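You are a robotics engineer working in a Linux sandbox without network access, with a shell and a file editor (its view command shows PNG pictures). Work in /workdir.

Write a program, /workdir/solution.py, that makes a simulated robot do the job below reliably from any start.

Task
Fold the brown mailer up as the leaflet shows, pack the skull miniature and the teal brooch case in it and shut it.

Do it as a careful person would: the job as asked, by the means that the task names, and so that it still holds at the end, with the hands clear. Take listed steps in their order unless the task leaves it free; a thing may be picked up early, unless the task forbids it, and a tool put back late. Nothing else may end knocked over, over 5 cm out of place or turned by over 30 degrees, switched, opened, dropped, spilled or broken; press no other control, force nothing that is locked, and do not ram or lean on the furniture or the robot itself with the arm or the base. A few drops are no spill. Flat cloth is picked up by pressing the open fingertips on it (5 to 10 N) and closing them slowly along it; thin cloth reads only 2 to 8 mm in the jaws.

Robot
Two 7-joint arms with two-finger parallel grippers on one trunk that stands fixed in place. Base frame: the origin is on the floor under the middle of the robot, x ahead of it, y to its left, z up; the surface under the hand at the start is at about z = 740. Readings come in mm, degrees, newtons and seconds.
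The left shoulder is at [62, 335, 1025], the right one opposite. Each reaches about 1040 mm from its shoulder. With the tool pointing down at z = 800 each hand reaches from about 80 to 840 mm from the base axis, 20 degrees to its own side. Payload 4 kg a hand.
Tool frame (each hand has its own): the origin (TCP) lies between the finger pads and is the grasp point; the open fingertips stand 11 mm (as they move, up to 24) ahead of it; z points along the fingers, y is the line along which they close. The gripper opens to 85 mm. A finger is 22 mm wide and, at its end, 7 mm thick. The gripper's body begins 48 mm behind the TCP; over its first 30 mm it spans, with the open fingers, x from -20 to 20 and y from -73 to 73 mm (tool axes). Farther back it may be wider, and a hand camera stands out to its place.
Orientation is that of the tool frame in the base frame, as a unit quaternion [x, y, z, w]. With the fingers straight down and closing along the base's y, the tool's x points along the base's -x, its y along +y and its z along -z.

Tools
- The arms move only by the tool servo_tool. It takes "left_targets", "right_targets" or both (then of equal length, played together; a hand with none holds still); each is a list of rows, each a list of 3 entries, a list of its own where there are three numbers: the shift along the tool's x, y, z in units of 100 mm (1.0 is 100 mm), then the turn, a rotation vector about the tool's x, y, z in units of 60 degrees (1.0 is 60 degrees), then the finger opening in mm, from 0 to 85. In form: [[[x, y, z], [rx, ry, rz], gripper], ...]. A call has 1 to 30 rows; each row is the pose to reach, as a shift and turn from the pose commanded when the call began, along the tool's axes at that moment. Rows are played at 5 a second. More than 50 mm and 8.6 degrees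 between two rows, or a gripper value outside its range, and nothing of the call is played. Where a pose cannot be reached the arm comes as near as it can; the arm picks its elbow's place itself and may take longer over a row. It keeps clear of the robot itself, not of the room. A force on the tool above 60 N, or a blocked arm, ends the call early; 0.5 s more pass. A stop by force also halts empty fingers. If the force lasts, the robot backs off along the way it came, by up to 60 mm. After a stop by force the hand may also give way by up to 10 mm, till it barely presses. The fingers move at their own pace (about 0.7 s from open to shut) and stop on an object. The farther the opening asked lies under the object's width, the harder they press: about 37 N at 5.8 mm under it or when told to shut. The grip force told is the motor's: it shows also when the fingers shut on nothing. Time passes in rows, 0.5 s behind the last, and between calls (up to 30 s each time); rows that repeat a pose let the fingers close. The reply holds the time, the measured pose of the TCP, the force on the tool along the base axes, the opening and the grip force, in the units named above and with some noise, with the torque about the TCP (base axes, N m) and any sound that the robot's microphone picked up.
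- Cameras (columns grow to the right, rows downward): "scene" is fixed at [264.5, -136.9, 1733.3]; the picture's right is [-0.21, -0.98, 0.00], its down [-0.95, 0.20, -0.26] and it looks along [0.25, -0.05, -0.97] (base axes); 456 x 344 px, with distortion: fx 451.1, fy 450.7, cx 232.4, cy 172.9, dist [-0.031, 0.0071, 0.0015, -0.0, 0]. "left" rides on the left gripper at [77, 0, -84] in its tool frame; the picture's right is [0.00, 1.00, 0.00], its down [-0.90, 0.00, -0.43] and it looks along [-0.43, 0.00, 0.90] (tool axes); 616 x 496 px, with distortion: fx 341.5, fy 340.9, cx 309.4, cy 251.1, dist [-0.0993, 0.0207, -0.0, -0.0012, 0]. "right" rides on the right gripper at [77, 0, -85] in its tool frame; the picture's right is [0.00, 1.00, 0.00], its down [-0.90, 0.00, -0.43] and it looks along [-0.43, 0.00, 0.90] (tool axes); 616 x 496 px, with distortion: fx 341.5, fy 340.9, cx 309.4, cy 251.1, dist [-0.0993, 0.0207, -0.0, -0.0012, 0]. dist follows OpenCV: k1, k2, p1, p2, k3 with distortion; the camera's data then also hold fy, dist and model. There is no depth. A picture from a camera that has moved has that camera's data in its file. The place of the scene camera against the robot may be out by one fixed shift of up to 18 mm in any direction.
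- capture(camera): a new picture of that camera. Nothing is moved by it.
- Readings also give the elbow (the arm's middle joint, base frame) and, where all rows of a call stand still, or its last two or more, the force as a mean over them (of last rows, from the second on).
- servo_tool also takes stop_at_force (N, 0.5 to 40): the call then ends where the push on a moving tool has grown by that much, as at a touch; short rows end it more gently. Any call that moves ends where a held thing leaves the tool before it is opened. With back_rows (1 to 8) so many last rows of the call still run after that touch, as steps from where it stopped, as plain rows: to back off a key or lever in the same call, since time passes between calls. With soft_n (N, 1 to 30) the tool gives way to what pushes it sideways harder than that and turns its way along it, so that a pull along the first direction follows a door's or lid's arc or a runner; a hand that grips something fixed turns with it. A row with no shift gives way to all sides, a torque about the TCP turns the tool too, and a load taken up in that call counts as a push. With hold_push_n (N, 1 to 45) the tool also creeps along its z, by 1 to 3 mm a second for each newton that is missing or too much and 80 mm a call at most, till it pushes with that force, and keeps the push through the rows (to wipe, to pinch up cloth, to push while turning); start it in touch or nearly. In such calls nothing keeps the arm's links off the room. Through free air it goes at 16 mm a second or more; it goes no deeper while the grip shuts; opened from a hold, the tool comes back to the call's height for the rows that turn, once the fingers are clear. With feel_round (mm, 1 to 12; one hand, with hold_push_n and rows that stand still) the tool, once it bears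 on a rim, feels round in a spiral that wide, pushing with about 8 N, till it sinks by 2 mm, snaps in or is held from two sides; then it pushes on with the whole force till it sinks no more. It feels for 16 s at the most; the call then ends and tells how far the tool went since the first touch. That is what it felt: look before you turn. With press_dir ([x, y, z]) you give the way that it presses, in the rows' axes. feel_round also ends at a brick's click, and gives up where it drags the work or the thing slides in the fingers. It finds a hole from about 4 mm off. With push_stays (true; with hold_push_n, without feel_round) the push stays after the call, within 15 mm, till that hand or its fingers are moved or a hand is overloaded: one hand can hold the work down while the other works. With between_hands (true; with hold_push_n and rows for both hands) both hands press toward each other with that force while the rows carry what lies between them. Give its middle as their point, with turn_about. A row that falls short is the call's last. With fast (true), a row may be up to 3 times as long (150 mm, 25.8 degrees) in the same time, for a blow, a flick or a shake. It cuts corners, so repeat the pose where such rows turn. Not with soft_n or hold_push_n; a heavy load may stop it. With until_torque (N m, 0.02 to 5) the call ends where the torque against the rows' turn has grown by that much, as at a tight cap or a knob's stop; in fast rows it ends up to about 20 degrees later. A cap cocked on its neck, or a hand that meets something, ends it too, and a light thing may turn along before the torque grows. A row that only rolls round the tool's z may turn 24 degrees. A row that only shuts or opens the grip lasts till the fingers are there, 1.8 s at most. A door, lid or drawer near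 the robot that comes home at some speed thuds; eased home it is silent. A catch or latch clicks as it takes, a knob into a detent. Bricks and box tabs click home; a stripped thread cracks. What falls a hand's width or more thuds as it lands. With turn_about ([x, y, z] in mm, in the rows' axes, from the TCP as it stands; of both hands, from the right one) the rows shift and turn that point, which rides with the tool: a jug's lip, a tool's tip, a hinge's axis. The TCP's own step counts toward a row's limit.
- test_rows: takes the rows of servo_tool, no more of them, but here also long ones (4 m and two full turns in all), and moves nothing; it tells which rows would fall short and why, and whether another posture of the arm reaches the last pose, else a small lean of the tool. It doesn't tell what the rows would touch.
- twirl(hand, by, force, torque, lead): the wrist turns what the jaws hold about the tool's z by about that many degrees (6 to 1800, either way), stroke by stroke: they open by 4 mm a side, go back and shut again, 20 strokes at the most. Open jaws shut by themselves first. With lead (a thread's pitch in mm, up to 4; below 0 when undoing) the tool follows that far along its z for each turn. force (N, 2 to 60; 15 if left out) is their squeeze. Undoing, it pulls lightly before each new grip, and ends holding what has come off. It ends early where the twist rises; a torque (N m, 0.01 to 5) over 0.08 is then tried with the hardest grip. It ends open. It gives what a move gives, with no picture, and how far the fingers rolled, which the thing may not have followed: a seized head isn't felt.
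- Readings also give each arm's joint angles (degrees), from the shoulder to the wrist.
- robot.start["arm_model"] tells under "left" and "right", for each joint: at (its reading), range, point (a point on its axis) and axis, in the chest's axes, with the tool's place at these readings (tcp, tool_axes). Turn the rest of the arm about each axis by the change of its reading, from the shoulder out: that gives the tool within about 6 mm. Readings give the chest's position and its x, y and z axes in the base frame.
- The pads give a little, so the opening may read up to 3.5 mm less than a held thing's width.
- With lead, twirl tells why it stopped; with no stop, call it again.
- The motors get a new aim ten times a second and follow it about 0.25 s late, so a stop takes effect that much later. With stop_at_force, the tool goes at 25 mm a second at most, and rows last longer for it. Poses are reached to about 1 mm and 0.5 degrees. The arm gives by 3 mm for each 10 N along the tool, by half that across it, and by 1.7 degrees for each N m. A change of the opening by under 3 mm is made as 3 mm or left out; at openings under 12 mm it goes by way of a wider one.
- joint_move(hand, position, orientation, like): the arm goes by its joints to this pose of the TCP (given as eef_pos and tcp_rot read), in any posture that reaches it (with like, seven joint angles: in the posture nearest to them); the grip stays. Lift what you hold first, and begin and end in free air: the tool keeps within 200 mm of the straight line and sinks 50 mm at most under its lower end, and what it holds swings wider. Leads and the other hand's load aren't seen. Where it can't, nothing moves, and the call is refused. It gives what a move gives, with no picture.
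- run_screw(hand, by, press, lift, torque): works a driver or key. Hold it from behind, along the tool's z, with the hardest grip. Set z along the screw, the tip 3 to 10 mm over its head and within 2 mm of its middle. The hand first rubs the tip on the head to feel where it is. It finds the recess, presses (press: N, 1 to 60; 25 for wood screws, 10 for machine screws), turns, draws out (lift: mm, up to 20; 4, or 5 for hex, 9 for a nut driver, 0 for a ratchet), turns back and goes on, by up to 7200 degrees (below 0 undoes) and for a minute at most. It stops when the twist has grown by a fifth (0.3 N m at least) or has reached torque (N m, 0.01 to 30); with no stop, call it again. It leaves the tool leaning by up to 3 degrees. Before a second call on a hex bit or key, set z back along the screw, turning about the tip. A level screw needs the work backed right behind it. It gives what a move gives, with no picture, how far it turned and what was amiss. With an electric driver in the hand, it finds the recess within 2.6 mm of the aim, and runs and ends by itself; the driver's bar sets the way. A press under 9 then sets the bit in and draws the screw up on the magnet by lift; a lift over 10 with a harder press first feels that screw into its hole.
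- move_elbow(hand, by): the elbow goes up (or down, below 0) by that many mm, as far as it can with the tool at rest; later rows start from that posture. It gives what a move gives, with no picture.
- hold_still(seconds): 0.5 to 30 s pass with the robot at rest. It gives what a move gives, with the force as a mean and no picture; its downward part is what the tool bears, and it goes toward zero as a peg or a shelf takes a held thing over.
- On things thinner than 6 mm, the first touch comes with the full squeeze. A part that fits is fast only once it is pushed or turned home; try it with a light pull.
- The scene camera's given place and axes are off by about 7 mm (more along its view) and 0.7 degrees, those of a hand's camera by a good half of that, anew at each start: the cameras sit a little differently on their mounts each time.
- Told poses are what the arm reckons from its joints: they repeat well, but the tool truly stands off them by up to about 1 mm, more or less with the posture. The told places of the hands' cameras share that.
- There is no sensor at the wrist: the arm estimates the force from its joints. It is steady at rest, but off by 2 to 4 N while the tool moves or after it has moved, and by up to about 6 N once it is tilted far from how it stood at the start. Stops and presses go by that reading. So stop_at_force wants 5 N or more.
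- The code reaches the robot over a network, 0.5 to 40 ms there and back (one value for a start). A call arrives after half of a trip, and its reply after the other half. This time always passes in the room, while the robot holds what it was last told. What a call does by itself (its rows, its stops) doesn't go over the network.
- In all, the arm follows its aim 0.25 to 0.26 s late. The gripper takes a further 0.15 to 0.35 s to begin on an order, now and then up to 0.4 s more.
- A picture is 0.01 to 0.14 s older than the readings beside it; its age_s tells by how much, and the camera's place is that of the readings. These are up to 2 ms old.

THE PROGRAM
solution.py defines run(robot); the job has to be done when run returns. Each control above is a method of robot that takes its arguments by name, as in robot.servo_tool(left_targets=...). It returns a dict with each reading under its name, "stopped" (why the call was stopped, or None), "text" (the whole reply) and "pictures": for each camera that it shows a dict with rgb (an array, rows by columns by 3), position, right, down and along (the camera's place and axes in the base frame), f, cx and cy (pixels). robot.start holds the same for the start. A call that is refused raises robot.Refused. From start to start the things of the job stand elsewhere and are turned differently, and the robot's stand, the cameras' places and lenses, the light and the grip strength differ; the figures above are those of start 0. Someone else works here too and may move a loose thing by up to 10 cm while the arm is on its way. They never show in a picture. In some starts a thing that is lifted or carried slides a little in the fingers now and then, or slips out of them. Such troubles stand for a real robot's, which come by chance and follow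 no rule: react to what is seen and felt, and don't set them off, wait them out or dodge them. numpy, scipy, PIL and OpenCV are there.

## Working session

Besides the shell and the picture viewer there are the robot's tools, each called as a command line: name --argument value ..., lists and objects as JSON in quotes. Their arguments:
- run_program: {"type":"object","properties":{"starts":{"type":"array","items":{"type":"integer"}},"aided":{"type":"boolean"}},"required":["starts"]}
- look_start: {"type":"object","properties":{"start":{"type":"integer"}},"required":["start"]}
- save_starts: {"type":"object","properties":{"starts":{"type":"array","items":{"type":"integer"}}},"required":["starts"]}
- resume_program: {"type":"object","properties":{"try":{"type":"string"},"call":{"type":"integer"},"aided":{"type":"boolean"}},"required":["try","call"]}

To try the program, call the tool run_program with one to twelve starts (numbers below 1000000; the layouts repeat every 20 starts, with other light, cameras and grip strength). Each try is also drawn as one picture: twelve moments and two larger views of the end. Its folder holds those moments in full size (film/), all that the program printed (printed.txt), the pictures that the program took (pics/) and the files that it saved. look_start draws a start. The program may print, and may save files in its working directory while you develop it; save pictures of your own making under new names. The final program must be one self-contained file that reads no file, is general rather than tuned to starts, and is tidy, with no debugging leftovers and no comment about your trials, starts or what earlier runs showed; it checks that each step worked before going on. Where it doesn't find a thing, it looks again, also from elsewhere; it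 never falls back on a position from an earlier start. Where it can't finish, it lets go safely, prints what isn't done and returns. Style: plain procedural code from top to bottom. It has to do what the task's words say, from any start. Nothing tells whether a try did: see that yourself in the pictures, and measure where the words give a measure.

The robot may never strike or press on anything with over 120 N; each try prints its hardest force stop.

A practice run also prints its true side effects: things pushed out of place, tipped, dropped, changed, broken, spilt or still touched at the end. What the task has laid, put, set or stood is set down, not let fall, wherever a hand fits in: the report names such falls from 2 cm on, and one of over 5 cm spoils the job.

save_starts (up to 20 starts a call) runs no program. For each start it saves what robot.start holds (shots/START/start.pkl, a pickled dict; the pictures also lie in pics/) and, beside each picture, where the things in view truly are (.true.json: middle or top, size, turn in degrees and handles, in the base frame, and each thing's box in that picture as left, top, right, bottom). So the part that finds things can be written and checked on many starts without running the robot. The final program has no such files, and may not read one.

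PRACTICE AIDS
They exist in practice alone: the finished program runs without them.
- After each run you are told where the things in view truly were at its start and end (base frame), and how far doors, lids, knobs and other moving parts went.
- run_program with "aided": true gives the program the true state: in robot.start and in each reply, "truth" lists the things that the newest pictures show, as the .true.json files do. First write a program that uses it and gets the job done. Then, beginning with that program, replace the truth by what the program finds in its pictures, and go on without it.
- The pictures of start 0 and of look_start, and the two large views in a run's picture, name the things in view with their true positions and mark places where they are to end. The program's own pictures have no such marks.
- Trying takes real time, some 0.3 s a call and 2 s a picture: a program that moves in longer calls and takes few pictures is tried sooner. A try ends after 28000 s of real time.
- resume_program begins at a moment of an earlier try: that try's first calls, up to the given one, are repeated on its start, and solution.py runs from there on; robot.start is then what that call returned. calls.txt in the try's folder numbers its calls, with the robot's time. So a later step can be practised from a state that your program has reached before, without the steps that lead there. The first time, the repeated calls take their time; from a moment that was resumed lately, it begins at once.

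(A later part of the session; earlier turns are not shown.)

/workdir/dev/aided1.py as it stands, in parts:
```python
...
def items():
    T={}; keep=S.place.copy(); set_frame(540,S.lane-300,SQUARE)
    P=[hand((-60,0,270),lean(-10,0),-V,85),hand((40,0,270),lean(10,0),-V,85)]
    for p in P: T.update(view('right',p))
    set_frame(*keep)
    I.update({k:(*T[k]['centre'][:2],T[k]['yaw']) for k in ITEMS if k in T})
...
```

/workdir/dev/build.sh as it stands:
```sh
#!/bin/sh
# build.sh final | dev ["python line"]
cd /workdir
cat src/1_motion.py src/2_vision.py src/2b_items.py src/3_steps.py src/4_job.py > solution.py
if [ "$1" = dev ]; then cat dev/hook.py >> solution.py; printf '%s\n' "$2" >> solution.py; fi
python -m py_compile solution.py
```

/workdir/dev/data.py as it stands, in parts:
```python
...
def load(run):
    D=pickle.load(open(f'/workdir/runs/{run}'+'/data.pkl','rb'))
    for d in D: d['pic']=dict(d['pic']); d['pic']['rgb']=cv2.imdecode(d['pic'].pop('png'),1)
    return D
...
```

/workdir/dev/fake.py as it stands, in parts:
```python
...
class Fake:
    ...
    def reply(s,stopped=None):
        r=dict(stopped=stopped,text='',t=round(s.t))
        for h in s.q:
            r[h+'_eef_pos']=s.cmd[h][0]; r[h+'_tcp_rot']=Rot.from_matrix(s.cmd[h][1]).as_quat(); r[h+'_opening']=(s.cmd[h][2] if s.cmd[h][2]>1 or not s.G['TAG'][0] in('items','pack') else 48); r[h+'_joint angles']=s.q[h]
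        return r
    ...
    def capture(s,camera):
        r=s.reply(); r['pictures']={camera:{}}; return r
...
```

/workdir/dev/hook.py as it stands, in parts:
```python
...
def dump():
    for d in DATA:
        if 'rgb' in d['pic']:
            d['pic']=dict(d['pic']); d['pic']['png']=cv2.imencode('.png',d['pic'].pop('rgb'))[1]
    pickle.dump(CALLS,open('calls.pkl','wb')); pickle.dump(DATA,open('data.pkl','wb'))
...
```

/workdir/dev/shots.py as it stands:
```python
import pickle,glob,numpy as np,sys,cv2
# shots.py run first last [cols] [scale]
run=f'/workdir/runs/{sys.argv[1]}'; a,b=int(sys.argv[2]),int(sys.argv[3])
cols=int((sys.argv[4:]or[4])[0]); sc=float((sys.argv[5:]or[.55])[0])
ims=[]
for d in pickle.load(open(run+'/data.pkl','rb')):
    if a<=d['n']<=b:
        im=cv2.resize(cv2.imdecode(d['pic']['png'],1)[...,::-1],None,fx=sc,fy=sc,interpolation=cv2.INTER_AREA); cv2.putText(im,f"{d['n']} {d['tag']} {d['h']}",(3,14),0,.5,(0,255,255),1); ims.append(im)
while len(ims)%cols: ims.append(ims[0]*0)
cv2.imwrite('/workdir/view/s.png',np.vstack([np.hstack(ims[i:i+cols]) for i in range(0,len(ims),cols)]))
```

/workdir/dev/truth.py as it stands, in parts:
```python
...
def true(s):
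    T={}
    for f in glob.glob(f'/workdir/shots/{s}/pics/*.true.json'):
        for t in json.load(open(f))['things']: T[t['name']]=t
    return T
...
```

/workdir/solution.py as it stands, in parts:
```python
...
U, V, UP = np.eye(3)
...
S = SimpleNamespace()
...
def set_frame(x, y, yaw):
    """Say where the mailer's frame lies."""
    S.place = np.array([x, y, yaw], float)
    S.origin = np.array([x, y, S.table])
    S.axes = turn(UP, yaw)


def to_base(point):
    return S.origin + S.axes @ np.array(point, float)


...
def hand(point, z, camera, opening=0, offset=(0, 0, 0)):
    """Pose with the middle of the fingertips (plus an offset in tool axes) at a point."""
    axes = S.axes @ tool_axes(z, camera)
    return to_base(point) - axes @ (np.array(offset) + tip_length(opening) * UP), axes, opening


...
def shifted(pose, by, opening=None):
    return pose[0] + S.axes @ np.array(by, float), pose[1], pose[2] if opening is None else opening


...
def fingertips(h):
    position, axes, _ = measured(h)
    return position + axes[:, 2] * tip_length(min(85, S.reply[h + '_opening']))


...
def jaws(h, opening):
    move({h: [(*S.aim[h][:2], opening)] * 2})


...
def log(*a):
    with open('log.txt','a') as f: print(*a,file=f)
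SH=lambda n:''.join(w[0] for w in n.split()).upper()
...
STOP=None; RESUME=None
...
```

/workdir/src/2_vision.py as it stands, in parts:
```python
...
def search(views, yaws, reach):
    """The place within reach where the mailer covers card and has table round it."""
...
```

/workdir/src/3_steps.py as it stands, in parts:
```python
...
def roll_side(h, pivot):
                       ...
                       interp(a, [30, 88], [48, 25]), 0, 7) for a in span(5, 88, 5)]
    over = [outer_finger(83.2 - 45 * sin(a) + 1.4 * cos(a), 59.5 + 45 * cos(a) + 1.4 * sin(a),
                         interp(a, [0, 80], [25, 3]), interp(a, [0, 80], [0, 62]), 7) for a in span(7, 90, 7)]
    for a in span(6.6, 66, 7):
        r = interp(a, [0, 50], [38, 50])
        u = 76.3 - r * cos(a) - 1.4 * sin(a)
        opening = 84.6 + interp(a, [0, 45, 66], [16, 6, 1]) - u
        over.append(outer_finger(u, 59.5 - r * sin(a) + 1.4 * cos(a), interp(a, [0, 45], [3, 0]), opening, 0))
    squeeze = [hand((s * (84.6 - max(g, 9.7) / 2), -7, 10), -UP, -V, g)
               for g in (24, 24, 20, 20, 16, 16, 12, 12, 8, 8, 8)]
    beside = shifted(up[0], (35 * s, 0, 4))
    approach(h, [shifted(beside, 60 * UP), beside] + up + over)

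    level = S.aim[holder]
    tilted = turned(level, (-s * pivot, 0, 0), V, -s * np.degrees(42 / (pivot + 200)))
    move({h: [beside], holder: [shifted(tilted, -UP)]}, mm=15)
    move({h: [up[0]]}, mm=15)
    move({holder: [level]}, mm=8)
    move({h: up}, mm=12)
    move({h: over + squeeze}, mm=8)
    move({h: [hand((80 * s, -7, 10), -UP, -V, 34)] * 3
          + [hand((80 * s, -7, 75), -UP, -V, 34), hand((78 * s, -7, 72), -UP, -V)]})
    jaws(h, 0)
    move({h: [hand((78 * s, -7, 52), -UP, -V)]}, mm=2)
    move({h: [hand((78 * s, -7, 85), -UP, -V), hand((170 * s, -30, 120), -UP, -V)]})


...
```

View /workdir/view/s.png

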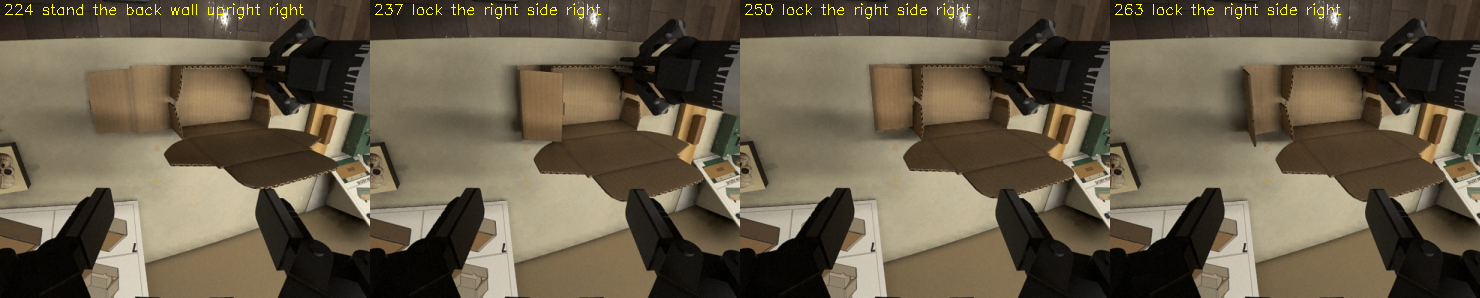

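```bash
cd /workdir && cat > dev/exp_roll.py <<'E'

def angs(tag,cams=('scene','left','right')):
    A={}
    for c in cams:
        S.robot.capture(camera=c) if c!='scene' else None
        if c=='scene':
            r=S.robot.robot.capture(camera='scene'); t=r['truth']; t=t['things'] if isinstance(t,dict) else t
            A.update({x['name'].replace('brown mailer ',''):x for x in t})
        else: A.update(S.robot.truth)
    h=HAND; p=S.axes.T@(fingertips(h)-S.origin)
    log(tag,S.robot.n,' '.join(f"{SH(k)}={A[k]['now']:.0f}" for k in (h+' outer wall',h+' wall top',h+' inner wall',h+' front ear',h+' back ear','back wall','front wall') if k in A),'tip',p,'g',S.reply[h+'_opening'],S.reply[h+'_finger_force'],'F',S.axes.T@S.reply[h+'_contact_force'], A.get('brown mailer',{}).get('centre'),A.get('brown mailer',{}).get('tilt'))
HAND='right'
_move=move
def move(ways,**k):
    if k.get('mm')==8 and len(ways.get(HAND,[]))>20:
        w=ways[HAND]
        _move({HAND:w[:-16]},**k); angs('a')
        for i in range(len(w)-16,len(w),2):
            _move({HAND:w[i:i+2]},**k); angs(f'{i-len(w)}')
        return
    return _move(ways,**k)
E
dev/build.sh dev "RESUME=('/workdir/runs/051_start5/state_224.pkl','lock the right side'); STOP='lock the left side'; STEPS=[(a,b,c,1) for a,b,c,d in STEPS]"; cat dev/exp_roll.py >> solution.py; ls runs/051_start5/*.pkl
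```

```text
runs/051_start5/calls.pkl
runs/051_start5/data.pkl
runs/051_start5/state_0.pkl
runs/051_start5/state_152.pkl
runs/051_start5/state_175.pkl
runs/051_start5/state_183.pkl
runs/051_start5/state_195.pkl
runs/051_start5/state_218.pkl
runs/051_start5/state_224.pkl
runs/051_start5/state_25.pkl
runs/051_start5/state_98.pkl
```

resume_program --try "051_start5" --call 224 --aided true

```text
start 5: the program ran to its end; ended at 460 s after 47 calls; force stops 0; side effects: art mailer front is still touched; picture: runs/052_start5/film.png
truly, at the start (base frame, mm): brown mailer middle [527.0, 42.0, 741.0], turned -57.0 degrees; skull miniature middle [568.0, -224.0, 748.0], turned -106.0 degrees; brown mailer inside top [531.0, 45.0, 743.0], turned -57.0 degrees; teal brooch case middle [479.0, -192.0, 748.0], turned 63.0 degrees; brown mailer left back ear middle [538.0, 171.0, 741.0], turned to 0.0 degrees (shut 90.0, open 0.0); brown mailer left outer wall middle [466.0, 137.0, 741.0], turned to -0.0 degrees (shut 90.0, open 0.0); brown mailer back wall middle [595.0, 87.0, 741.0], turned to -0.0 degrees (shut 90.0, open 0.0); brown mailer left wall top middle [448.0, 164.0, 741.0], turned to -0.0 degrees (shut 90.0, open 0.0); brown mailer left lid wing middle [610.0, 208.0, 741.0], turned to 0.0 degrees (shut 90.0, open 0.0); brown mailer left inner wall middle [431.0, 190.0, 741.0], turned to -0.0 degrees (shut 90.0, open 0.0); brown mailer left front ear middle [405.0, 85.0, 741.0], turned to -0.0 degrees (shut 90.0, open 0.0); brown mailer lid middle [661.0, 130.0, 741.0], turned to -0.0 degrees (shut 90.0, open 0.0); brown mailer front wall middle [460.0, -1.0, 741.0], turned to 0.0 degrees (shut 90.0, open 0.0); brown mailer right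 back ear middle [650.0, 0.0, 741.0], turned to 0.0 degrees (shut 90.0, open 0.0); brown mailer right outer wall middle [589.0, -52.0, 741.0], turned to -0.0 degrees (shut 90.0, open 0.0); brown mailer right lid wing middle [712.0, 52.0, 741.0], turned to 0.0 degrees (shut 90.0, open 0.0)
truly, at the end (base frame, mm): brown mailer middle [510.0, 65.0, 742.0], turned -90.0 degrees; skull miniature middle [589.0, -281.0, 748.0], turned -91.0 degrees; brown mailer inside top [514.0, 65.0, 743.0], turned -90.0 degrees; teal brooch case middle [491.0, -341.0, 748.0], turned 0.0 degrees; brown mailer left front ear middle [482.0, 146.0, 769.0], turned to 88.0 degrees (shut 90.0, open 0.0); brown mailer front wall middle [459.0, 66.0, 770.0], turned to 90.2 degrees (shut 90.0, open 0.0); brown mailer left back ear middle [541.0, 148.0, 770.0], turned to 81.7 degrees (shut 90.0, open 0.0); brown mailer left outer wall middle [511.0, 178.0, 742.0], turned to 0.8 degrees (shut 90.0, open 0.0); brown mailer left wall top middle [511.0, 210.0, 742.0], turned to 1.2 degrees (shut 90.0, open 0.0); brown mailer back wall middle [563.0, 65.0, 771.0], turned to 88.6 degrees (shut 90.0, open 0.0); brown mailer left lid wing middle [564.0, 158.0, 850.0], turned to 1.2 degrees (shut 90.0, open 0.0); brown mailer lid middle [564.0, 65.0, 849.0], turned to 1.0 degrees (shut 90.0, open 0.0); brown mailer right front ear middle [481.0, -15.0, 769.0], turned to 89.4 degrees (shut 90.0, open 0.0); brown mailer left inner wall middle [511.0, 242.0, 744.0], turned to 1.0 degrees (shut 90.0, open 0.0); brown mailer right inner wall middle [510.0, -11.0, 771.0], turned to 88.2 degrees (shut 90.0, open 0.0); brown mailer right wall top middle [510.0, -15.0, 799.0], turned to 91.1 degrees (shut 90.0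, open 0.0)
truly, parts that move: brown mailer left back ear turns from 90 (shut) to 0 (open) degrees: 0 at the start, -78.8 to 162.8 on the way, 81.7 at the end; brown mailer left outer wall turns from 90 (shut) to 0 (open) degrees: -0 at the start, -0 to 3.3 on the way, 0.8 at the end; brown mailer back wall turns from 90 (shut) to 0 (open) degrees: -0 at the start, -0 to 165 on the way, 88.6 at the end; brown mailer left wall top turns from 90 (shut) to 0 (open) degrees: -0 at the start, -0 to 1.3 on the way, 1.2 at the end; brown mailer left lid wing turns from 90 (shut) to 0 (open) degrees: 0 at the start, 0 to 1.4 on the way, 1.2 at the end; brown mailer left inner wall turns from 90 (shut) to 0 (open) degrees: -0 at the start, -0 to 1 on the way, 1 at the end; brown mailer left front ear turns from 90 (shut) to 0 (open) degrees: -0 at the start, -66.6 to 171.8 on the way, 88 at the end; brown mailer lid turns from 90 (shut) to 0 (open) degrees: -0 at the start, -0 to 2.8 on the way, 1 at the end
```

```bash
cd /workdir && grep -v 'stops so far' runs/052_start5/log.txt | cut -c1-200 | tr -s ' '; python dev/shots.py 052_start5 0 60 6 0.45
```

```text
== lock the right side call 0 t 425.6 clock 779
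a 8 ROW=90 RWT=99 RIW=21 RFE=90 RBE=90 BW=87 FW=90 tip [65.3 -7.4 35.8] g 56.7 0.6 F [1.2 0.9 2.8] [511.0, 66.0, 742.0] 0
-16 11 ROW=90 RWT=99 RIW=34 RFE=90 BW=87 FW=90 tip [65.8 -7.1 25.7] g 49.1 0.7 F [-0.6 0.1 3.3] [511.0, 65.0, 742.0] 0
-14 14 ROW=90 RWT=99 RIW=48 RFE=90 BW=87 FW=90 tip [68.1 -7.4 17.6] g 38.4 0.4 F [-1.3 0.4 1.9] [510.0, 65.0, 742.0] 0
-12 17 ROW=90 RWT=99 RIW=60 RFE=90 BW=87 FW=90 tip [70.9 -6.3 14.7] g 26.0 5.3 F [-1.9 -2.3 8.3] [511.0, 65.0, 741.0] 0
-10 20 ROW=89 RWT=96 RIW=66 RFE=89 BW=87 FW=90 tip [72.3 -6.4 14.5] g 23.9 11.7 F [-3.5 -1.7 9.5] [511.0, 65.0, 741.0] 0
-8 23 ROW=89 RWT=88 RIW=77 RFE=89 BW=87 FW=90 tip [74. -6.3 14.7] g 21.6 14.4 F [-4.2 0.6 7. ] [511.0, 65.0, 741.0] 0
-6 26 ROW=89 RWT=81 RIW=87 RFE=89 BW=87 FW=90 tip [75.5 -6.4 14.8] g 18.9 17.6 F [-3.2 -1.2 6.1] [511.0, 65.0, 741.0] 0
-4 29 ROW=90 RWT=73 RIW=107 RFE=90 BW=87 FW=90 tip [79.9 -6.2 14.7] g 9.7 8.9 F [-1.2 -1.3 7.9] [511.0, 65.0, 741.0] 0
-2 32 ROW=90 RWT=74 RIW=106 RFE=90 BW=87 FW=90 tip [79.9 -6.2 14.6] g 9.7 8.3 F [-1.6 -1.1 7.9] [511.0, 65.0, 741.0] 0
 ! 33 ['heard: click']
 38 [511. 65.5 -90.5] [ 1. 0.5 -0.5] [84, 81] ROW=90/nan
end t 460.0 clock 910
```

View /workdir/view/s.png

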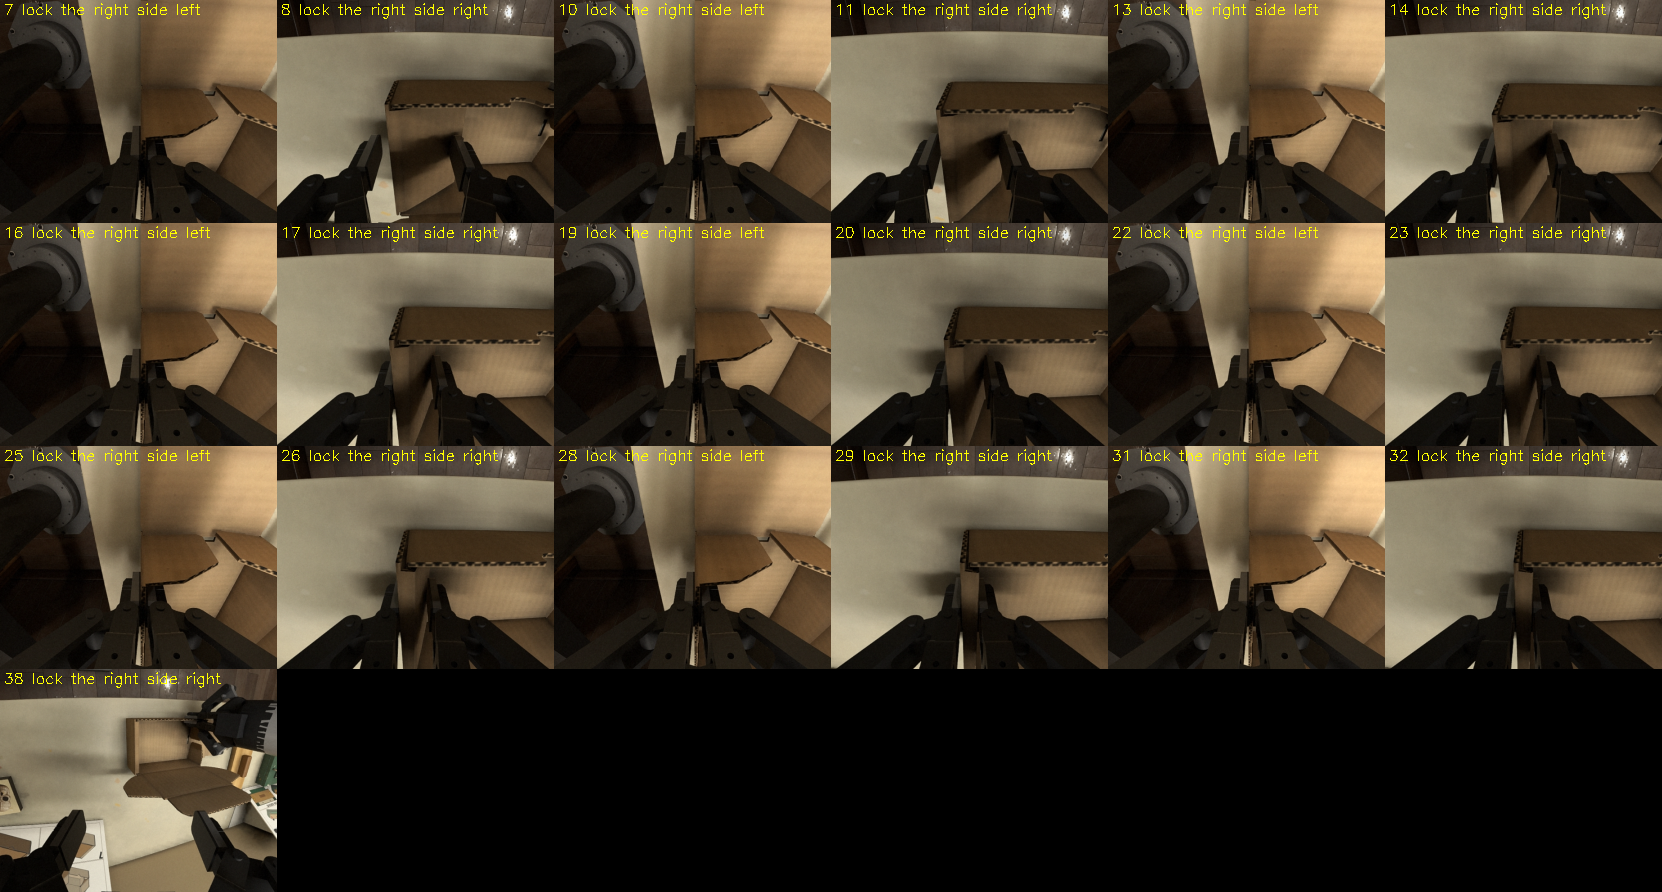

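```bash
cd /workdir && python - <<'E'
p='src/3_steps.py'; s=open(p).read()
old=s[s.index("    squeeze = [hand((s * (84.6"):s.index("    beside = shifted(up[0]")]
new='''    squeeze = [hand((s * (84.6 - max(g, 9.7) / 2), -7, 15), -UP, -V, g) for g in (24, 24, 20, 20, 16, 16, 12, 12, 7)]
'''
s=s.replace(old,new)
old=s[s.index("    move({h: over + squeeze}, mm=8)"):s.index("    jaws(h, 0)\n    move({h: [hand((78")]
new='''    move({h: over}, mm=8)
    move({h: squeeze + squeeze[-1:] * 4})
    move({h: [shifted(squeeze[-1], -11 * UP)] * 3}, mm=2)
    move({h: [hand((80 * s, -7, 7), -UP, -V, g) for g in (13, 13, 13, 34, 34)]
          + [hand((80 * s, -7, 75), -UP, -V, 34), hand((78 * s, -7, 72), -UP, -V)]})
'''
s=s.replace(old,new); open(p,'w').write(s)
p='dev/exp_roll.py'; s=open(p).read()
s=s[:s.index("HAND='right'")].replace("cams=('scene','left','right')","").replace("def angs(tag,):","def angs(tag):").replace("for c in cams:","for c in ('scene',HAND):")+'''HAND=None; ERR={'left':(0,0,0),'right':(0,0,0)}
_move=move; _roll=roll_side; CNT=[0]
def move(ways,**k):
    r=_move(ways,**k)
    if HAND:
        CNT[0]+=1
        if 5<=CNT[0]<=11 and CNT[0]!=9: angs(f'{CNT[0]}')
    return r
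def roll_side(h,p):
    global HAND
    old=S.place.copy(); e=ERR[h]; set_frame(*to_base((e[0],e[1],0))[:2],S.place[2]+e[2])
    _ap=approach
    def ap(*a):
        global HAND
        _ap(*a); HAND=h; CNT[0]=0
    globals()['approach']=ap
    try: _roll(h,p)
    finally: HAND=None; globals()['approach']=_ap; set_frame(*old)
'''
open(p,'w').write(s)
E
cat > dev/r.sh <<'E'
#!/bin/sh
# r.sh run call step stop [expfile] [python line]
cd /workdir
dev/build.sh dev "RESUME=('/workdir/runs/$1/state_$2.pkl','$3'); STOP='$4'"
[ -n "$5" ] && cat dev/$5 >> solution.py
printf '%s\n' "$6" >> solution.py
python -m py_compile solution.py
E
cat > dev/l.sh <<'E'
#!/bin/sh
for r in "$@"; do echo "--- $r"; grep -v 'stops so far' /workdir/runs/$r/log.txt | cut -c1-190 | tr -s ' '; done
E
chmod +x dev/*.sh; dev/r.sh 051_start5 224 'lock the right side' 'pack the teal brooch case' exp_roll.py "STEPS=[(a,b,c,1) for a,b,c,d in STEPS]"
```

```text
(no output)
```

resume_program --try "051_start5" --call 224 --aided true

```text
start 5: the program ran to its end; ended at 508 s after 61 calls; force stops 0; side effects: none; picture: runs/053_start5/film.png
truly, at the start (base frame, mm): brown mailer middle [527.0, 42.0, 741.0], turned -57.0 degrees; skull miniature middle [568.0, -224.0, 748.0], turned -106.0 degrees; brown mailer inside top [531.0, 45.0, 743.0], turned -57.0 degrees; teal brooch case middle [479.0, -192.0, 748.0], turned 63.0 degrees; brown mailer left back ear middle [538.0, 171.0, 741.0], turned to 0.0 degrees (shut 90.0, open 0.0); brown mailer left outer wall middle [466.0, 137.0, 741.0], turned to -0.0 degrees (shut 90.0, open 0.0); brown mailer back wall middle [595.0, 87.0, 741.0], turned to -0.0 degrees (shut 90.0, open 0.0); brown mailer left wall top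 middle [448.0, 164.0, 741.0], turned to -0.0 degrees (shut 90.0, open 0.0); brown mailer left lid wing middle [610.0, 208.0, 741.0], turned to 0.0 degrees (shut 90.0, open 0.0); brown mailer left inner wall middle [431.0, 190.0, 741.0], turned to -0.0 degrees (shut 90.0, open 0.0); brown mailer left front ear middle [405.0, 85.0, 741.0], turned to -0.0 degrees (shut 90.0, open 0.0); brown mailer lid middle [661.0, 130.0, 741.0], turned to -0.0 degrees (shut 90.0, open 0.0); brown mailer front wall middle [460.0, -1.0, 741.0], turned to 0.0 degrees (shut 90.0, open 0.0); brown mailer right back ear middle [650.0, 0.0, 741.0], turned to 0.0 degrees (shut 90.0, open 0.0); brown mailer right outer wall middle [589.0, -52.0, 741.0], turned to -0.0 degrees (shut 90.0, open 0.0); brown mailer right lid wing middle [712.0, 52.0, 741.0], turned to 0.0 degrees (shut 90.0, open 0.0)
truly, at the end (base frame, mm): brown mailer middle [511.0, 65.0, 741.0], turned -91.0 degrees; skull miniature middle [589.0, -281.0, 748.0], turned -91.0 degrees; brown mailer inside top [515.0, 65.0, 743.0], turned -91.0 degrees; teal brooch case middle [491.0, -341.0, 748.0], turned 0.0 degrees; brown mailer right lid wing middle [561.0, -29.0, 850.0], turned to 1.3 degrees (shut 90.0, open 0.0); brown mailer left lid wing middle [564.0, 158.0, 850.0], turned to 1.2 degrees (shut 90.0, open 0.0); brown mailer tuck flap middle [563.0, 65.0, 925.0], turned to 0.0 degrees (shut 90.0, open 0.0); brown mailer right wall top middle [510.0, -15.0, 799.0], turned to 90.8 degrees (shut 90.0, open 0.0); brown mailer left wall top middle [512.0, 145.0, 799.0], turned to 93.3 degrees (shut 90.0, open 0.0); brown mailer lid middle [563.0, 65.0, 849.0], turned to 0.9 degrees (shut 90.0, open 0.0); brown mailer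 left outer wall middle [512.0, 149.0, 771.0], turned to 89.5 degrees (shut 90.0, open 0.0); brown mailer right outer wall middle [510.0, -18.0, 771.0], turned to 89.5 degrees (shut 90.0, open 0.0); brown mailer right inner wall middle [510.0, -11.0, 771.0], turned to 88.5 degrees (shut 90.0, open 0.0); brown mailer left inner wall middle [512.0, 142.0, 771.0], turned to 86.0 degrees (shut 90.0, open 0.0); brown mailer left back ear middle [541.0, 145.0, 769.0], turned to 89.4 degrees (shut 90.0, open 0.0); brown mailer right back ear middle [539.0, -15.0, 769.0], turned to 89.4 degrees (shut 90.0, open 0.0)
truly, parts that move: brown mailer left back ear turns from 90 (shut) to 0 (open) degrees: 0 at the start, 0 to 89.8 on the way, 89.4 at the end; brown mailer left outer wall turns from 90 (shut) to 0 (open) degrees: -0 at the start, -0 to 90.4 on the way, 89.5 at the end; brown mailer back wall turns from 90 (shut) to 0 (open) degrees: -0 at the start, -0 to 90.9 on the way, 89.3 at the end; brown mailer left wall top turns from 90 (shut) to 0 (open) degrees: -0 at the start, -0 to 99.3 on the way, 93.3 at the end; brown mailer left lid wing turns from 90 (shut) to 0 (open) degrees: 0 at the start, 0 to 1.2 on the way, 1.2 at the end; brown mailer left inner wall turns from 90 (shut) to 0 (open) degrees: -0 at the start, -0 to 108.3 on the way, 86 at the end; brown mailer left front ear turns from 90 (shut) to 0 (open) degrees: -0 at the start, -0 to 89.8 on the way, 89.4 at the end; brown mailer lid turns from 90 (shut) to 0 (open) degrees: -0 at the start, -0 to 1.3 on the way, 0.9 at the end
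```

```bash
cd /workdir && dev/l.sh $(ls runs | tail -1)
```

```text
--- 053_start5
== lock the right side call 0 t 425.6 clock 1
5 7 ROW=90 RWT=99 RIW=55 RFE=90 RBE=90 BW=87 FW=90 tip [69.6 -7.3 14. ] g 30.9 1.0 F [-2.6 0.4 1.7] [510.0, 65.0, 742.0] 0
6 9 ROW=90 RWT=71 RIW=109 RFE=90 RBE=90 BW=87 FW=90 tip [79.6 -7.1 14.7] g 9.2 12.3 F [-0. 0.3 -1. ] [510.0, 65.0, 742.0] 0
 ! 10 ['heard: click']
7 11 ROW=90 RWT=80 RIW=100 RFE=90 RBE=89 BW=87 FW=90 tip [79. -7. 12.9] g 9.2 11.5 F [ 4.3 -5.1 15. ] [510.0, 65.0, 742.0] 0
8 13 ROW=90 RWT=80 RIW=99 RFE=90 RBE=89 BW=88 FW=90 tip [78.3 -7.1 72. ] g 0.0 19.5 F [1.2 0.3 0. ] [510.0, 65.0, 742.0] 0
10 16 ROW=90 RWT=91 RIW=88 RFE=90 RBE=90 BW=89 FW=90 tip [76.5 -7.2 60.1] g 0.0 14.0 F [ 1.3 -2.5 14.7] [510.0, 65.0, 741.0] 0
11 18 RWT=91 RFE=89 BW=89 FW=90 tip [170.1 -30.6 120.6] g 0.0 19.1 F [-0.3 1. -0.9] [510.0, 65.0, 742.0] 0
 20 [510.9 65.7 -90.6] [0.9 0.7 0.4] [91, 99] ROW=90/nan
== lock the left side call 20 t 457.3 clock 125
5 32 LOW=90 LWT=99 LIW=54 LFE=90 LBE=90 BW=89 FW=90 tip [-69.9 -7.2 15.1] g 31.3 0.7 F [1.2 0.8 2.1] [511.0, 65.0, 742.0] 0
6 34 LOW=90 LWT=72 LIW=108 LFE=90 LBE=90 BW=89 FW=90 tip [-79.7 -7. 14.9] g 9.2 14.4 F [0.4 1. 0.8] [511.0, 65.0, 742.0] 0
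 ! 35 ['heard: click']
7 36 LOW=90 LWT=81 LIW=100 LFE=90 LBE=90 BW=89 FW=90 tip [-79.5 -6.8 13.8] g 9.2 14.8 F [-1.3 -4.3 21.1] [511.0, 65.0, 742.0] 0
8 38 LOW=90 LWT=81 LIW=99 LFE=89 LBE=89 FW=90 tip [-78.3 -6.9 72.5] g 0.0 18.9 F [0.7 0.8 0.4] [511.0, 65.0, 742.0] 0
10 41 LOW=90 LWT=93 LIW=86 LFE=90 LBE=90 BW=89 FW=90 tip [-76.5 -6.8 60.1] g 0.0 14.3 F [-0.4 -2.6 14.9] [511.0, 65.0, 742.0] 0
11 43 LWT=93 LIW=86 LFE=89 BW=89 FW=90 tip [-170.1 -30.2 120.4] g 0.0 19.5 F [ 1.8 -0.3 0.7] [511.0, 65.0, 742.0] 0
 49 [512. 65.5 -90.9] [1. 0.5 0.1] [269, 268] LOW=92/90
end t 507.8 clock 273
```

```bash
cd /workdir && python - <<'E'
import json,glob
for s in range(20):
    T={}
    for f in glob.glob(f'shots/{s}/**/*.true.json',recursive=True):
        t=json.load(open(f)); t=t['things'] if isinstance(t,dict) else t
        T.update({x['name']:x for x in t})
    L=T.get('leaflet'); P=T.get('press platen')
    print(s,L and (L['centre'],L['size'],L['yaw'],L.get('tilt'),L.get('foot_top_z')),P and P['centre'][1])
E
python dev/shots.py 051_start12 170 212 4 0.6
```

```text
0 ([758.0, -356.0, 873.0], [420.0, 193.0, 265.0], -90.0, 0, [740.0, 1005.0]) None
1 ([788.0, -354.0, 873.0], [420.0, 193.0, 265.0], -88.0, 0, [740.0, 1005.0]) None
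2 None None
3 None 305.0
4 ([788.0, -297.0, 873.0], [420.0, 193.0, 265.0], -90.0, 0, [740.0, 1005.0]) None
5 None None
6 ([721.0, -416.0, 873.0], [420.0, 193.0, 265.0], -96.0, 0, [740.0, 1005.0]) None
7 ([771.0, -253.0, 873.0], [420.0, 193.0, 265.0], -97.0, 0, [740.0, 1005.0]) 405.0
8 None None
9 None 405.0
10 None 355.0
11 None 355.0
12 None 355.0
13 ([802.0, -325.0, 873.0], [420.0, 193.0, 265.0], -90.0, 0, [740.0, 1005.0]) None
14 None 255.0
15 ([802.0, -325.0, 873.0], [420.0, 193.0, 265.0], -90.0, 0, [740.0, 1005.0]) 355.0
16 None None
17 ([802.0, -325.0, 873.0], [420.0, 193.0, 265.0], -90.0, 0, [740.0, 1005.0]) None
18 ([802.0, -325.0, 873.0], [420.0, 193.0, 265.0], -90.0, 0, [740.0, 1005.0]) None
19 None 355.0
```

View /workdir/view/s.png

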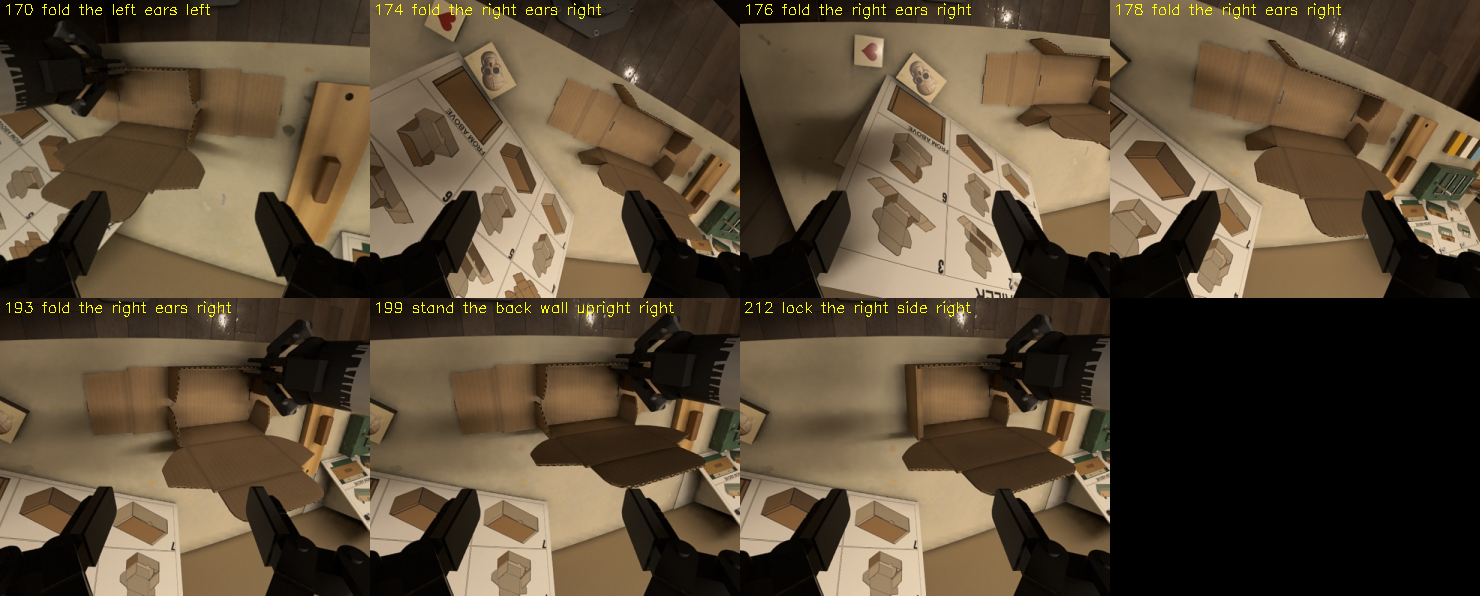

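```bash
cd /workdir && python - <<'E'
import json,glob,pickle,re
L={}
for f in glob.glob('shots/*/**/*.true.json',recursive=True):
    s=int(f.split('/')[1])%20
    t=json.load(open(f)); t=t['things'] if isinstance(t,dict) else t
    for x in t:
        if x['name']=='leaflet': L.setdefault(s,(x['centre'][:2],x['yaw']))
for f in sorted(glob.glob('runs/0[45]*/data.pkl')):
    s=int(re.search(r'start(\d+)',f).group(1))%20
    if s in L: continue
    for d in pickle.load(open(f,'rb')):
        x=d['truth'].get('leaflet') if isinstance(d.get('truth'),dict) else None
        if x: L[s]=(x['centre'][:2],x['yaw']); break
print(sorted(L.items())); pickle.dump(L,open('dev/leaflet.pkl','wb'))
E
cat dev/dry.py; ls dev
```

```text
[(0, ([758.0, -356.0], -90.0)), (1, ([789.0, -353.0], -88.0)), (2, ([783.0, -247.0], -90.0)), (3, ([740.0, -367.0], -90.0)), (4, ([788.0, -297.0], -90.0)), (5, ([759.0, -313.0], -99.0)), (6, ([721.0, -416.0], -96.0)), (7, ([771.0, -253.0], -97.0)), (8, ([779.0, -307.0], -93.0)), (9, ([771.0, -282.0], -92.0)), (10, ([802.0, -330.0], -90.0)), (11, ([781.0, -304.0], -87.0)), (12, ([778.0, -293.0], -88.0)), (13, ([802.0, -325.0], -90.0)), (15, ([802.0, -325.0], -90.0)), (16, ([781.0, -429.0], -90.0)), (17, ([802.0, -325.0], -90.0)), (18, ([802.0, -325.0], -90.0))]
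import sys,os,time; sys.path.insert(0,'/workdir/dev')
from fake import *; from truth import true
from types import SimpleNamespace
np.set_printoptions(precision=0,suppress=True)
YP=[305,305,405,305,355,305,255,405,355,405,355,355,355,305,255,355,255,355,355,355]
src=''.join(open(f'/workdir/src/{f}').read() for f in sorted(os.listdir('/workdir/src')) if f.endswith('.py'))
for st in map(int,sys.argv[1:]):
    G={}; exec(src,G); F=Fake(G,st); S=G['S']; G['TAG']=['']; T=true(st); m=T['brown mailer']
    I={k:np.array([*T[k]['centre'][:2],T[k]['yaw']]) for k in G['ITEMS']}
    def measure_table(v): S.edge=418; S.lane=min(80,YP[st%20]-288)
    def find_item(v,k,mid,reach,*a): return I[k] if np.abs(I[k][:2]-mid).max()<reach else None
    _sd=G['set_down']
    def set_down(k,pose,gap): _sd(k,pose,gap); I[k]=np.r_[pose[0][:2],-90]
    def parking_spot(k,v):
        o=[I[j] for j in I if j!=k][0]
        return np.array([*max([(x,S.lane-y) for x in(490,585) for y in(350,440)],key=lambda p:min(115,np.hypot(p[0]-o[0],p[1]-o[1]))+0.1*p[1]),-90])
    _at=G['attempt']
    def attempt(step,a,tries):
        ok=_at(step,a,tries); print(''.join(w[0] for w in step.__name__.split('_'))+''.join(x[0] for x in a),F.summary(),end=' | '); return ok
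    G.update(analyse=lambda h,p:None,locate=lambda v,c:True,search=lambda *a:np.array([*m['centre'][:2],m['yaw']]),fit_outline=lambda v,p,*a,**k:(p,999),
      measure_table=measure_table,find_item=find_item,set_down=set_down,parking_spot=parking_spot,holds=lambda k:S.aim['right'][2]==0,attempt=attempt)
    t=time.time(); print('\n##',st,end=' '); G['run'](F); print('t',round(F.t),'cpu',round(time.time()-t))
__pycache__
aided1.py
base.py
build.sh
calls.py
cam.py
data.py
dry.py
exp.py
exp_roll.py
fake.py
hook.py
kin.py
l.sh
leaflet.pkl
lib.py
model.py
mont.py
r.sh
sheet.py
shots.py
t1.py
t2.py
t3.py
t4.py
t5.py
t6.py
truth.py
vis.py
```

```bash
cd /workdir && python - <<'E'
import json,glob,pickle,re
for f in sorted(glob.glob('runs/0[45]*/data.pkl')):
    out=[];last=None
    for d in pickle.load(open(f,'rb')):
        x=d['truth'].get('leaflet') if isinstance(d.get('truth'),dict) else None
        if x and (last is None or abs(x['centre'][0]-last[0])+abs(x['centre'][1]-last[1])>2): last=x['centre']; out.append((d['n'],last[:2],x['yaw']))
    if out: print(f.split('/')[1],out)
for f in sorted(glob.glob('shots/*/**/*.true.json',recursive=True)):
    s=int(f.split('/')[1])
    t=json.load(open(f)); t=t['things'] if isinstance(t,dict) else t
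    for x in t:
        if x['name']=='leaflet' and s>=20: print(s,x['centre'][:2],x['yaw'],end='; ')
E
sed -n 1,60p dev/fake.py
```

```text
043_start15 [(36, [802.0, -325.0], -90.0)]
045_start6 [(2, [721.0, -416.0], -96.0)]
045_start9 [(24, [771.0, -282.0], -92.0)]
046_start12 [(25, [778.0, -293.0], -88.0)]
046_start15 [(31, [802.0, -325.0], -90.0)]
046_start6 [(3, [721.0, -416.0], -96.0), (53, [723.0, -417.0], -96.0)]
046_start9 [(27, [771.0, -282.0], -92.0)]
047_start12 [(25, [778.0, -293.0], -88.0), (64, [727.0, -241.0], -114.0), (78, [689.0, -193.0], -131.0)]
047_start15 [(31, [802.0, -325.0], -90.0)]
047_start6 [(3, [721.0, -416.0], -96.0), (216, [725.0, -417.0], -96.0)]
047_start9 [(27, [771.0, -282.0], -92.0)]
049_start0 [(3, [758.0, -356.0], -90.0)]
049_start1 [(11, [788.0, -354.0], -88.0)]
049_start10 [(25, [802.0, -330.0], -90.0)]
049_start11 [(33, [781.0, -304.0], -87.0)]
049_start2 [(27, [783.0, -247.0], -90.0)]
049_start3 [(27, [740.0, -367.0], -90.0)]
049_start4 [(3, [788.0, -297.0], -90.0)]
049_start5 [(27, [759.0, -313.0], -99.0)]
049_start7 [(17, [771.0, -253.0], -97.0)]
049_start8 [(31, [779.0, -307.0], -93.0)]
050_start0 [(3, [758.0, -356.0], -90.0)]
050_start12 [(27, [778.0, -293.0], -88.0), (72, [725.0, -239.0], -115.0), (86, [697.0, -202.0], -127.0)]
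050_start2 [(27, [783.0, -247.0], -90.0)]
050_start5 [(29, [759.0, -313.0], -99.0)]
051_start0 [(3, [758.0, -356.0], -90.0)]
051_start12 [(27, [778.0, -293.0], -88.0), (72, [723.0, -236.0], -116.0), (86, [699.0, -202.0], -126.0), (238, [720.0, -233.0], -116.0)]
051_start5 [(29, [759.0, -313.0], -99.0)]
051_start7 [(17, [771.0, -253.0], -97.0), (143, [769.0, -257.0], -97.0)]
20 [758.0, -356.0] -90.0; 20 [758.0, -356.0] -90.0; 20 [758.0, -356.0] -90.0; 21 [789.0, -353.0] -88.0; 21 [789.0, -353.0] -88.0; 21 [789.0, -353.0] -88.0; 22 [783.0, -247.0] -90.0; 22 [783.0, -247.0] -90.0; 22 [783.0, -247.0] -90.0; 24 [788.0, -297.0] -90.0; 24 [788.0, -297.0] -90.0; 24 [788.0, -297.0] -90.0; 25 [759.0, -313.0] -99.0; 25 [759.0, -313.0] -99.0; 25 [759.0, -313.0] -99.0; 26 [721.0, -416.0] -96.0; 26 [721.0, -416.0] -96.0; 26 [721.0, -416.0] -96.0; 27 [771.0, -253.0] -97.0; 27 [771.0, -253.0] -97.0; 27 [771.0, -253.0] -97.0; 29 [771.0, -282.0] -92.0; 29 [771.0, -282.0] -92.0; 29 [771.0, -282.0] -92.0; 31 [781.0, -304.0] -87.0; 31 [781.0, -304.0] -87.0; 31 [781.0, -304.0] -87.0; 32 [778.0, -293.0] -88.0; 32 [778.0, -293.0] -88.0; 32 [778.0, -293.0] -88.0; 33 [802.0, -325.0] -90.0; 33 [802.0, -325.0] -90.0; 33 [802.0, -325.0] -90.0; 36 [781.0, -429.0] -90.0; 36 [781.0, -429.0] -90.0; 36 [781.0, -429.0] -90.0; 38 [802.0, -325.0] -90.0; 38 [802.0, -325.0] -90.0; 38 [802.0, -325.0] -90.0; """kinematic dry run: prints joint margins per stage"""
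import sys,pickle,numpy as np,os,time
from scipy.spatial.transform import Rotation as Rot
class Fake:
    class Refused(Exception): pass
    def __init__(s,G,st):
        s.G=G; s.start=pickle.load(open(f'/workdir/shots/{st}/start.pkl','rb'))
        s.q={h:np.array(s.start[h+'_joint angles']) for h in('left','right')}
        s.cmd={h:(np.array(s.start[h+'_eef_pos']),Rot.from_quat(s.start[h+'_tcp_rot']).as_matrix(),85) for h in s.q}
        s.t=0; s.el=0; s.worst={h:(99,0) for h in s.q}; s.ext=[]
    def reply(s,stopped=None):
        r=dict(stopped=stopped,text='',t=round(s.t))
        for h in s.q:
            r[h+'_eef_pos']=s.cmd[h][0]; r[h+'_tcp_rot']=Rot.from_matrix(s.cmd[h][1]).as_quat(); r[h+'_opening']=(s.cmd[h][2] if s.cmd[h][2]>1 or not s.G['TAG'][0] in('items','pack') else 48); r[h+'_joint angles']=s.q[h]
        return r
    def reach(s,h,pose,q=None):
        arm=s.G['S'].arms[h]; f=s.G['inverse'](arm,pose,s.q[h] if q is None else np.array(q))
        if f is None: s.worst[h]=(-99,0); s.cmd[h]=pose; return
        s.q[h]=f[0]; s.cmd[h]=pose; m=np.minimum(f[0]-arm['range'][:,0],arm['range'][:,1]-f[0])
        if h=='right': s.el=min(getattr(s,'el',0),f[1][1])
        if m.min()<3 and os.environ.get('V'):
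            import traceback; print('\n   LOW',h,f[0].round(),pose[0].round(),[x.name for x in traceback.extract_stack()[-8:-2]],end=' ')
        s.worst[h]=min(s.worst[h],(round(m.min()),m.argmin()+1))
    def servo_tool(s,left_targets=None,right_targets=None,**kw):
        for h,rows in(('left',left_targets),('right',right_targets)):
            if rows is None: continue
            assert len(rows)<=30
            stop=kw.get('stop_at_force')==6
            if stop: rows=rows[:max(1,len(rows)//2)]
            p,R,_=s.cmd[h]; n=len(rows)
            for d,w,g in rows: s.reach(h,(p+R@np.array(d)*100,R@Rot.from_rotvec(np.array(w)*60,degrees=True).as_matrix(),g))
        s.t+=n*0.2+0.5
        return s.reply('force' if stop else None)
    def joint_move(s,hand,position,orientation,like):
        q0=s.q[hand]; s.reach(hand,(np.array(position),Rot.from_quat(orientation).as_matrix(),s.cmd[hand][2]),like); s.t+=1+np.abs(q0-s.q[hand]).max()/20
        P=np.array([s.G['forward'](s.G['S'].arms[hand],q0+(s.q[hand]-q0)*f)[0] for f in np.linspace(0,1,15)])
        s.ext.append((hand,P)); os.environ.get('V') and print('\n    J',hand[0],q0.round(),s.q[hand].round(),end=' ')
        return s.reply()
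    def hold_still(s,seconds): return s.reply()
    def capture(s,camera):
        r=s.reply(); r['pictures']={camera:{}}; return r
    def summary(s):
        o=' '.join(f'{h[0]}:{s.worst[h][0]}(j{s.worst[h][1]})' for h in s.q if s.worst[h][0]<99); S=s.G['S']
        o+=' J'+''.join(h[0] for h,P in s.ext)+(' z%.0f x%.0f y%.0f..%.0f'%(min(P[:,2].min() for h,P in s.ext),max(P[:,0].max() for h,P in s.ext),min(P[:,1].min() for h,P in s.ext),max(P[:,1].max() for h,P in s.ext)) if s.ext else '')+(f' wall {s.el-(S.lane-597):.0f}' if s.el-(S.lane-597)<130 else ''); s.el=0
        s.worst={h:(99,0) for h in s.q}; s.ext=[]
        return o
```

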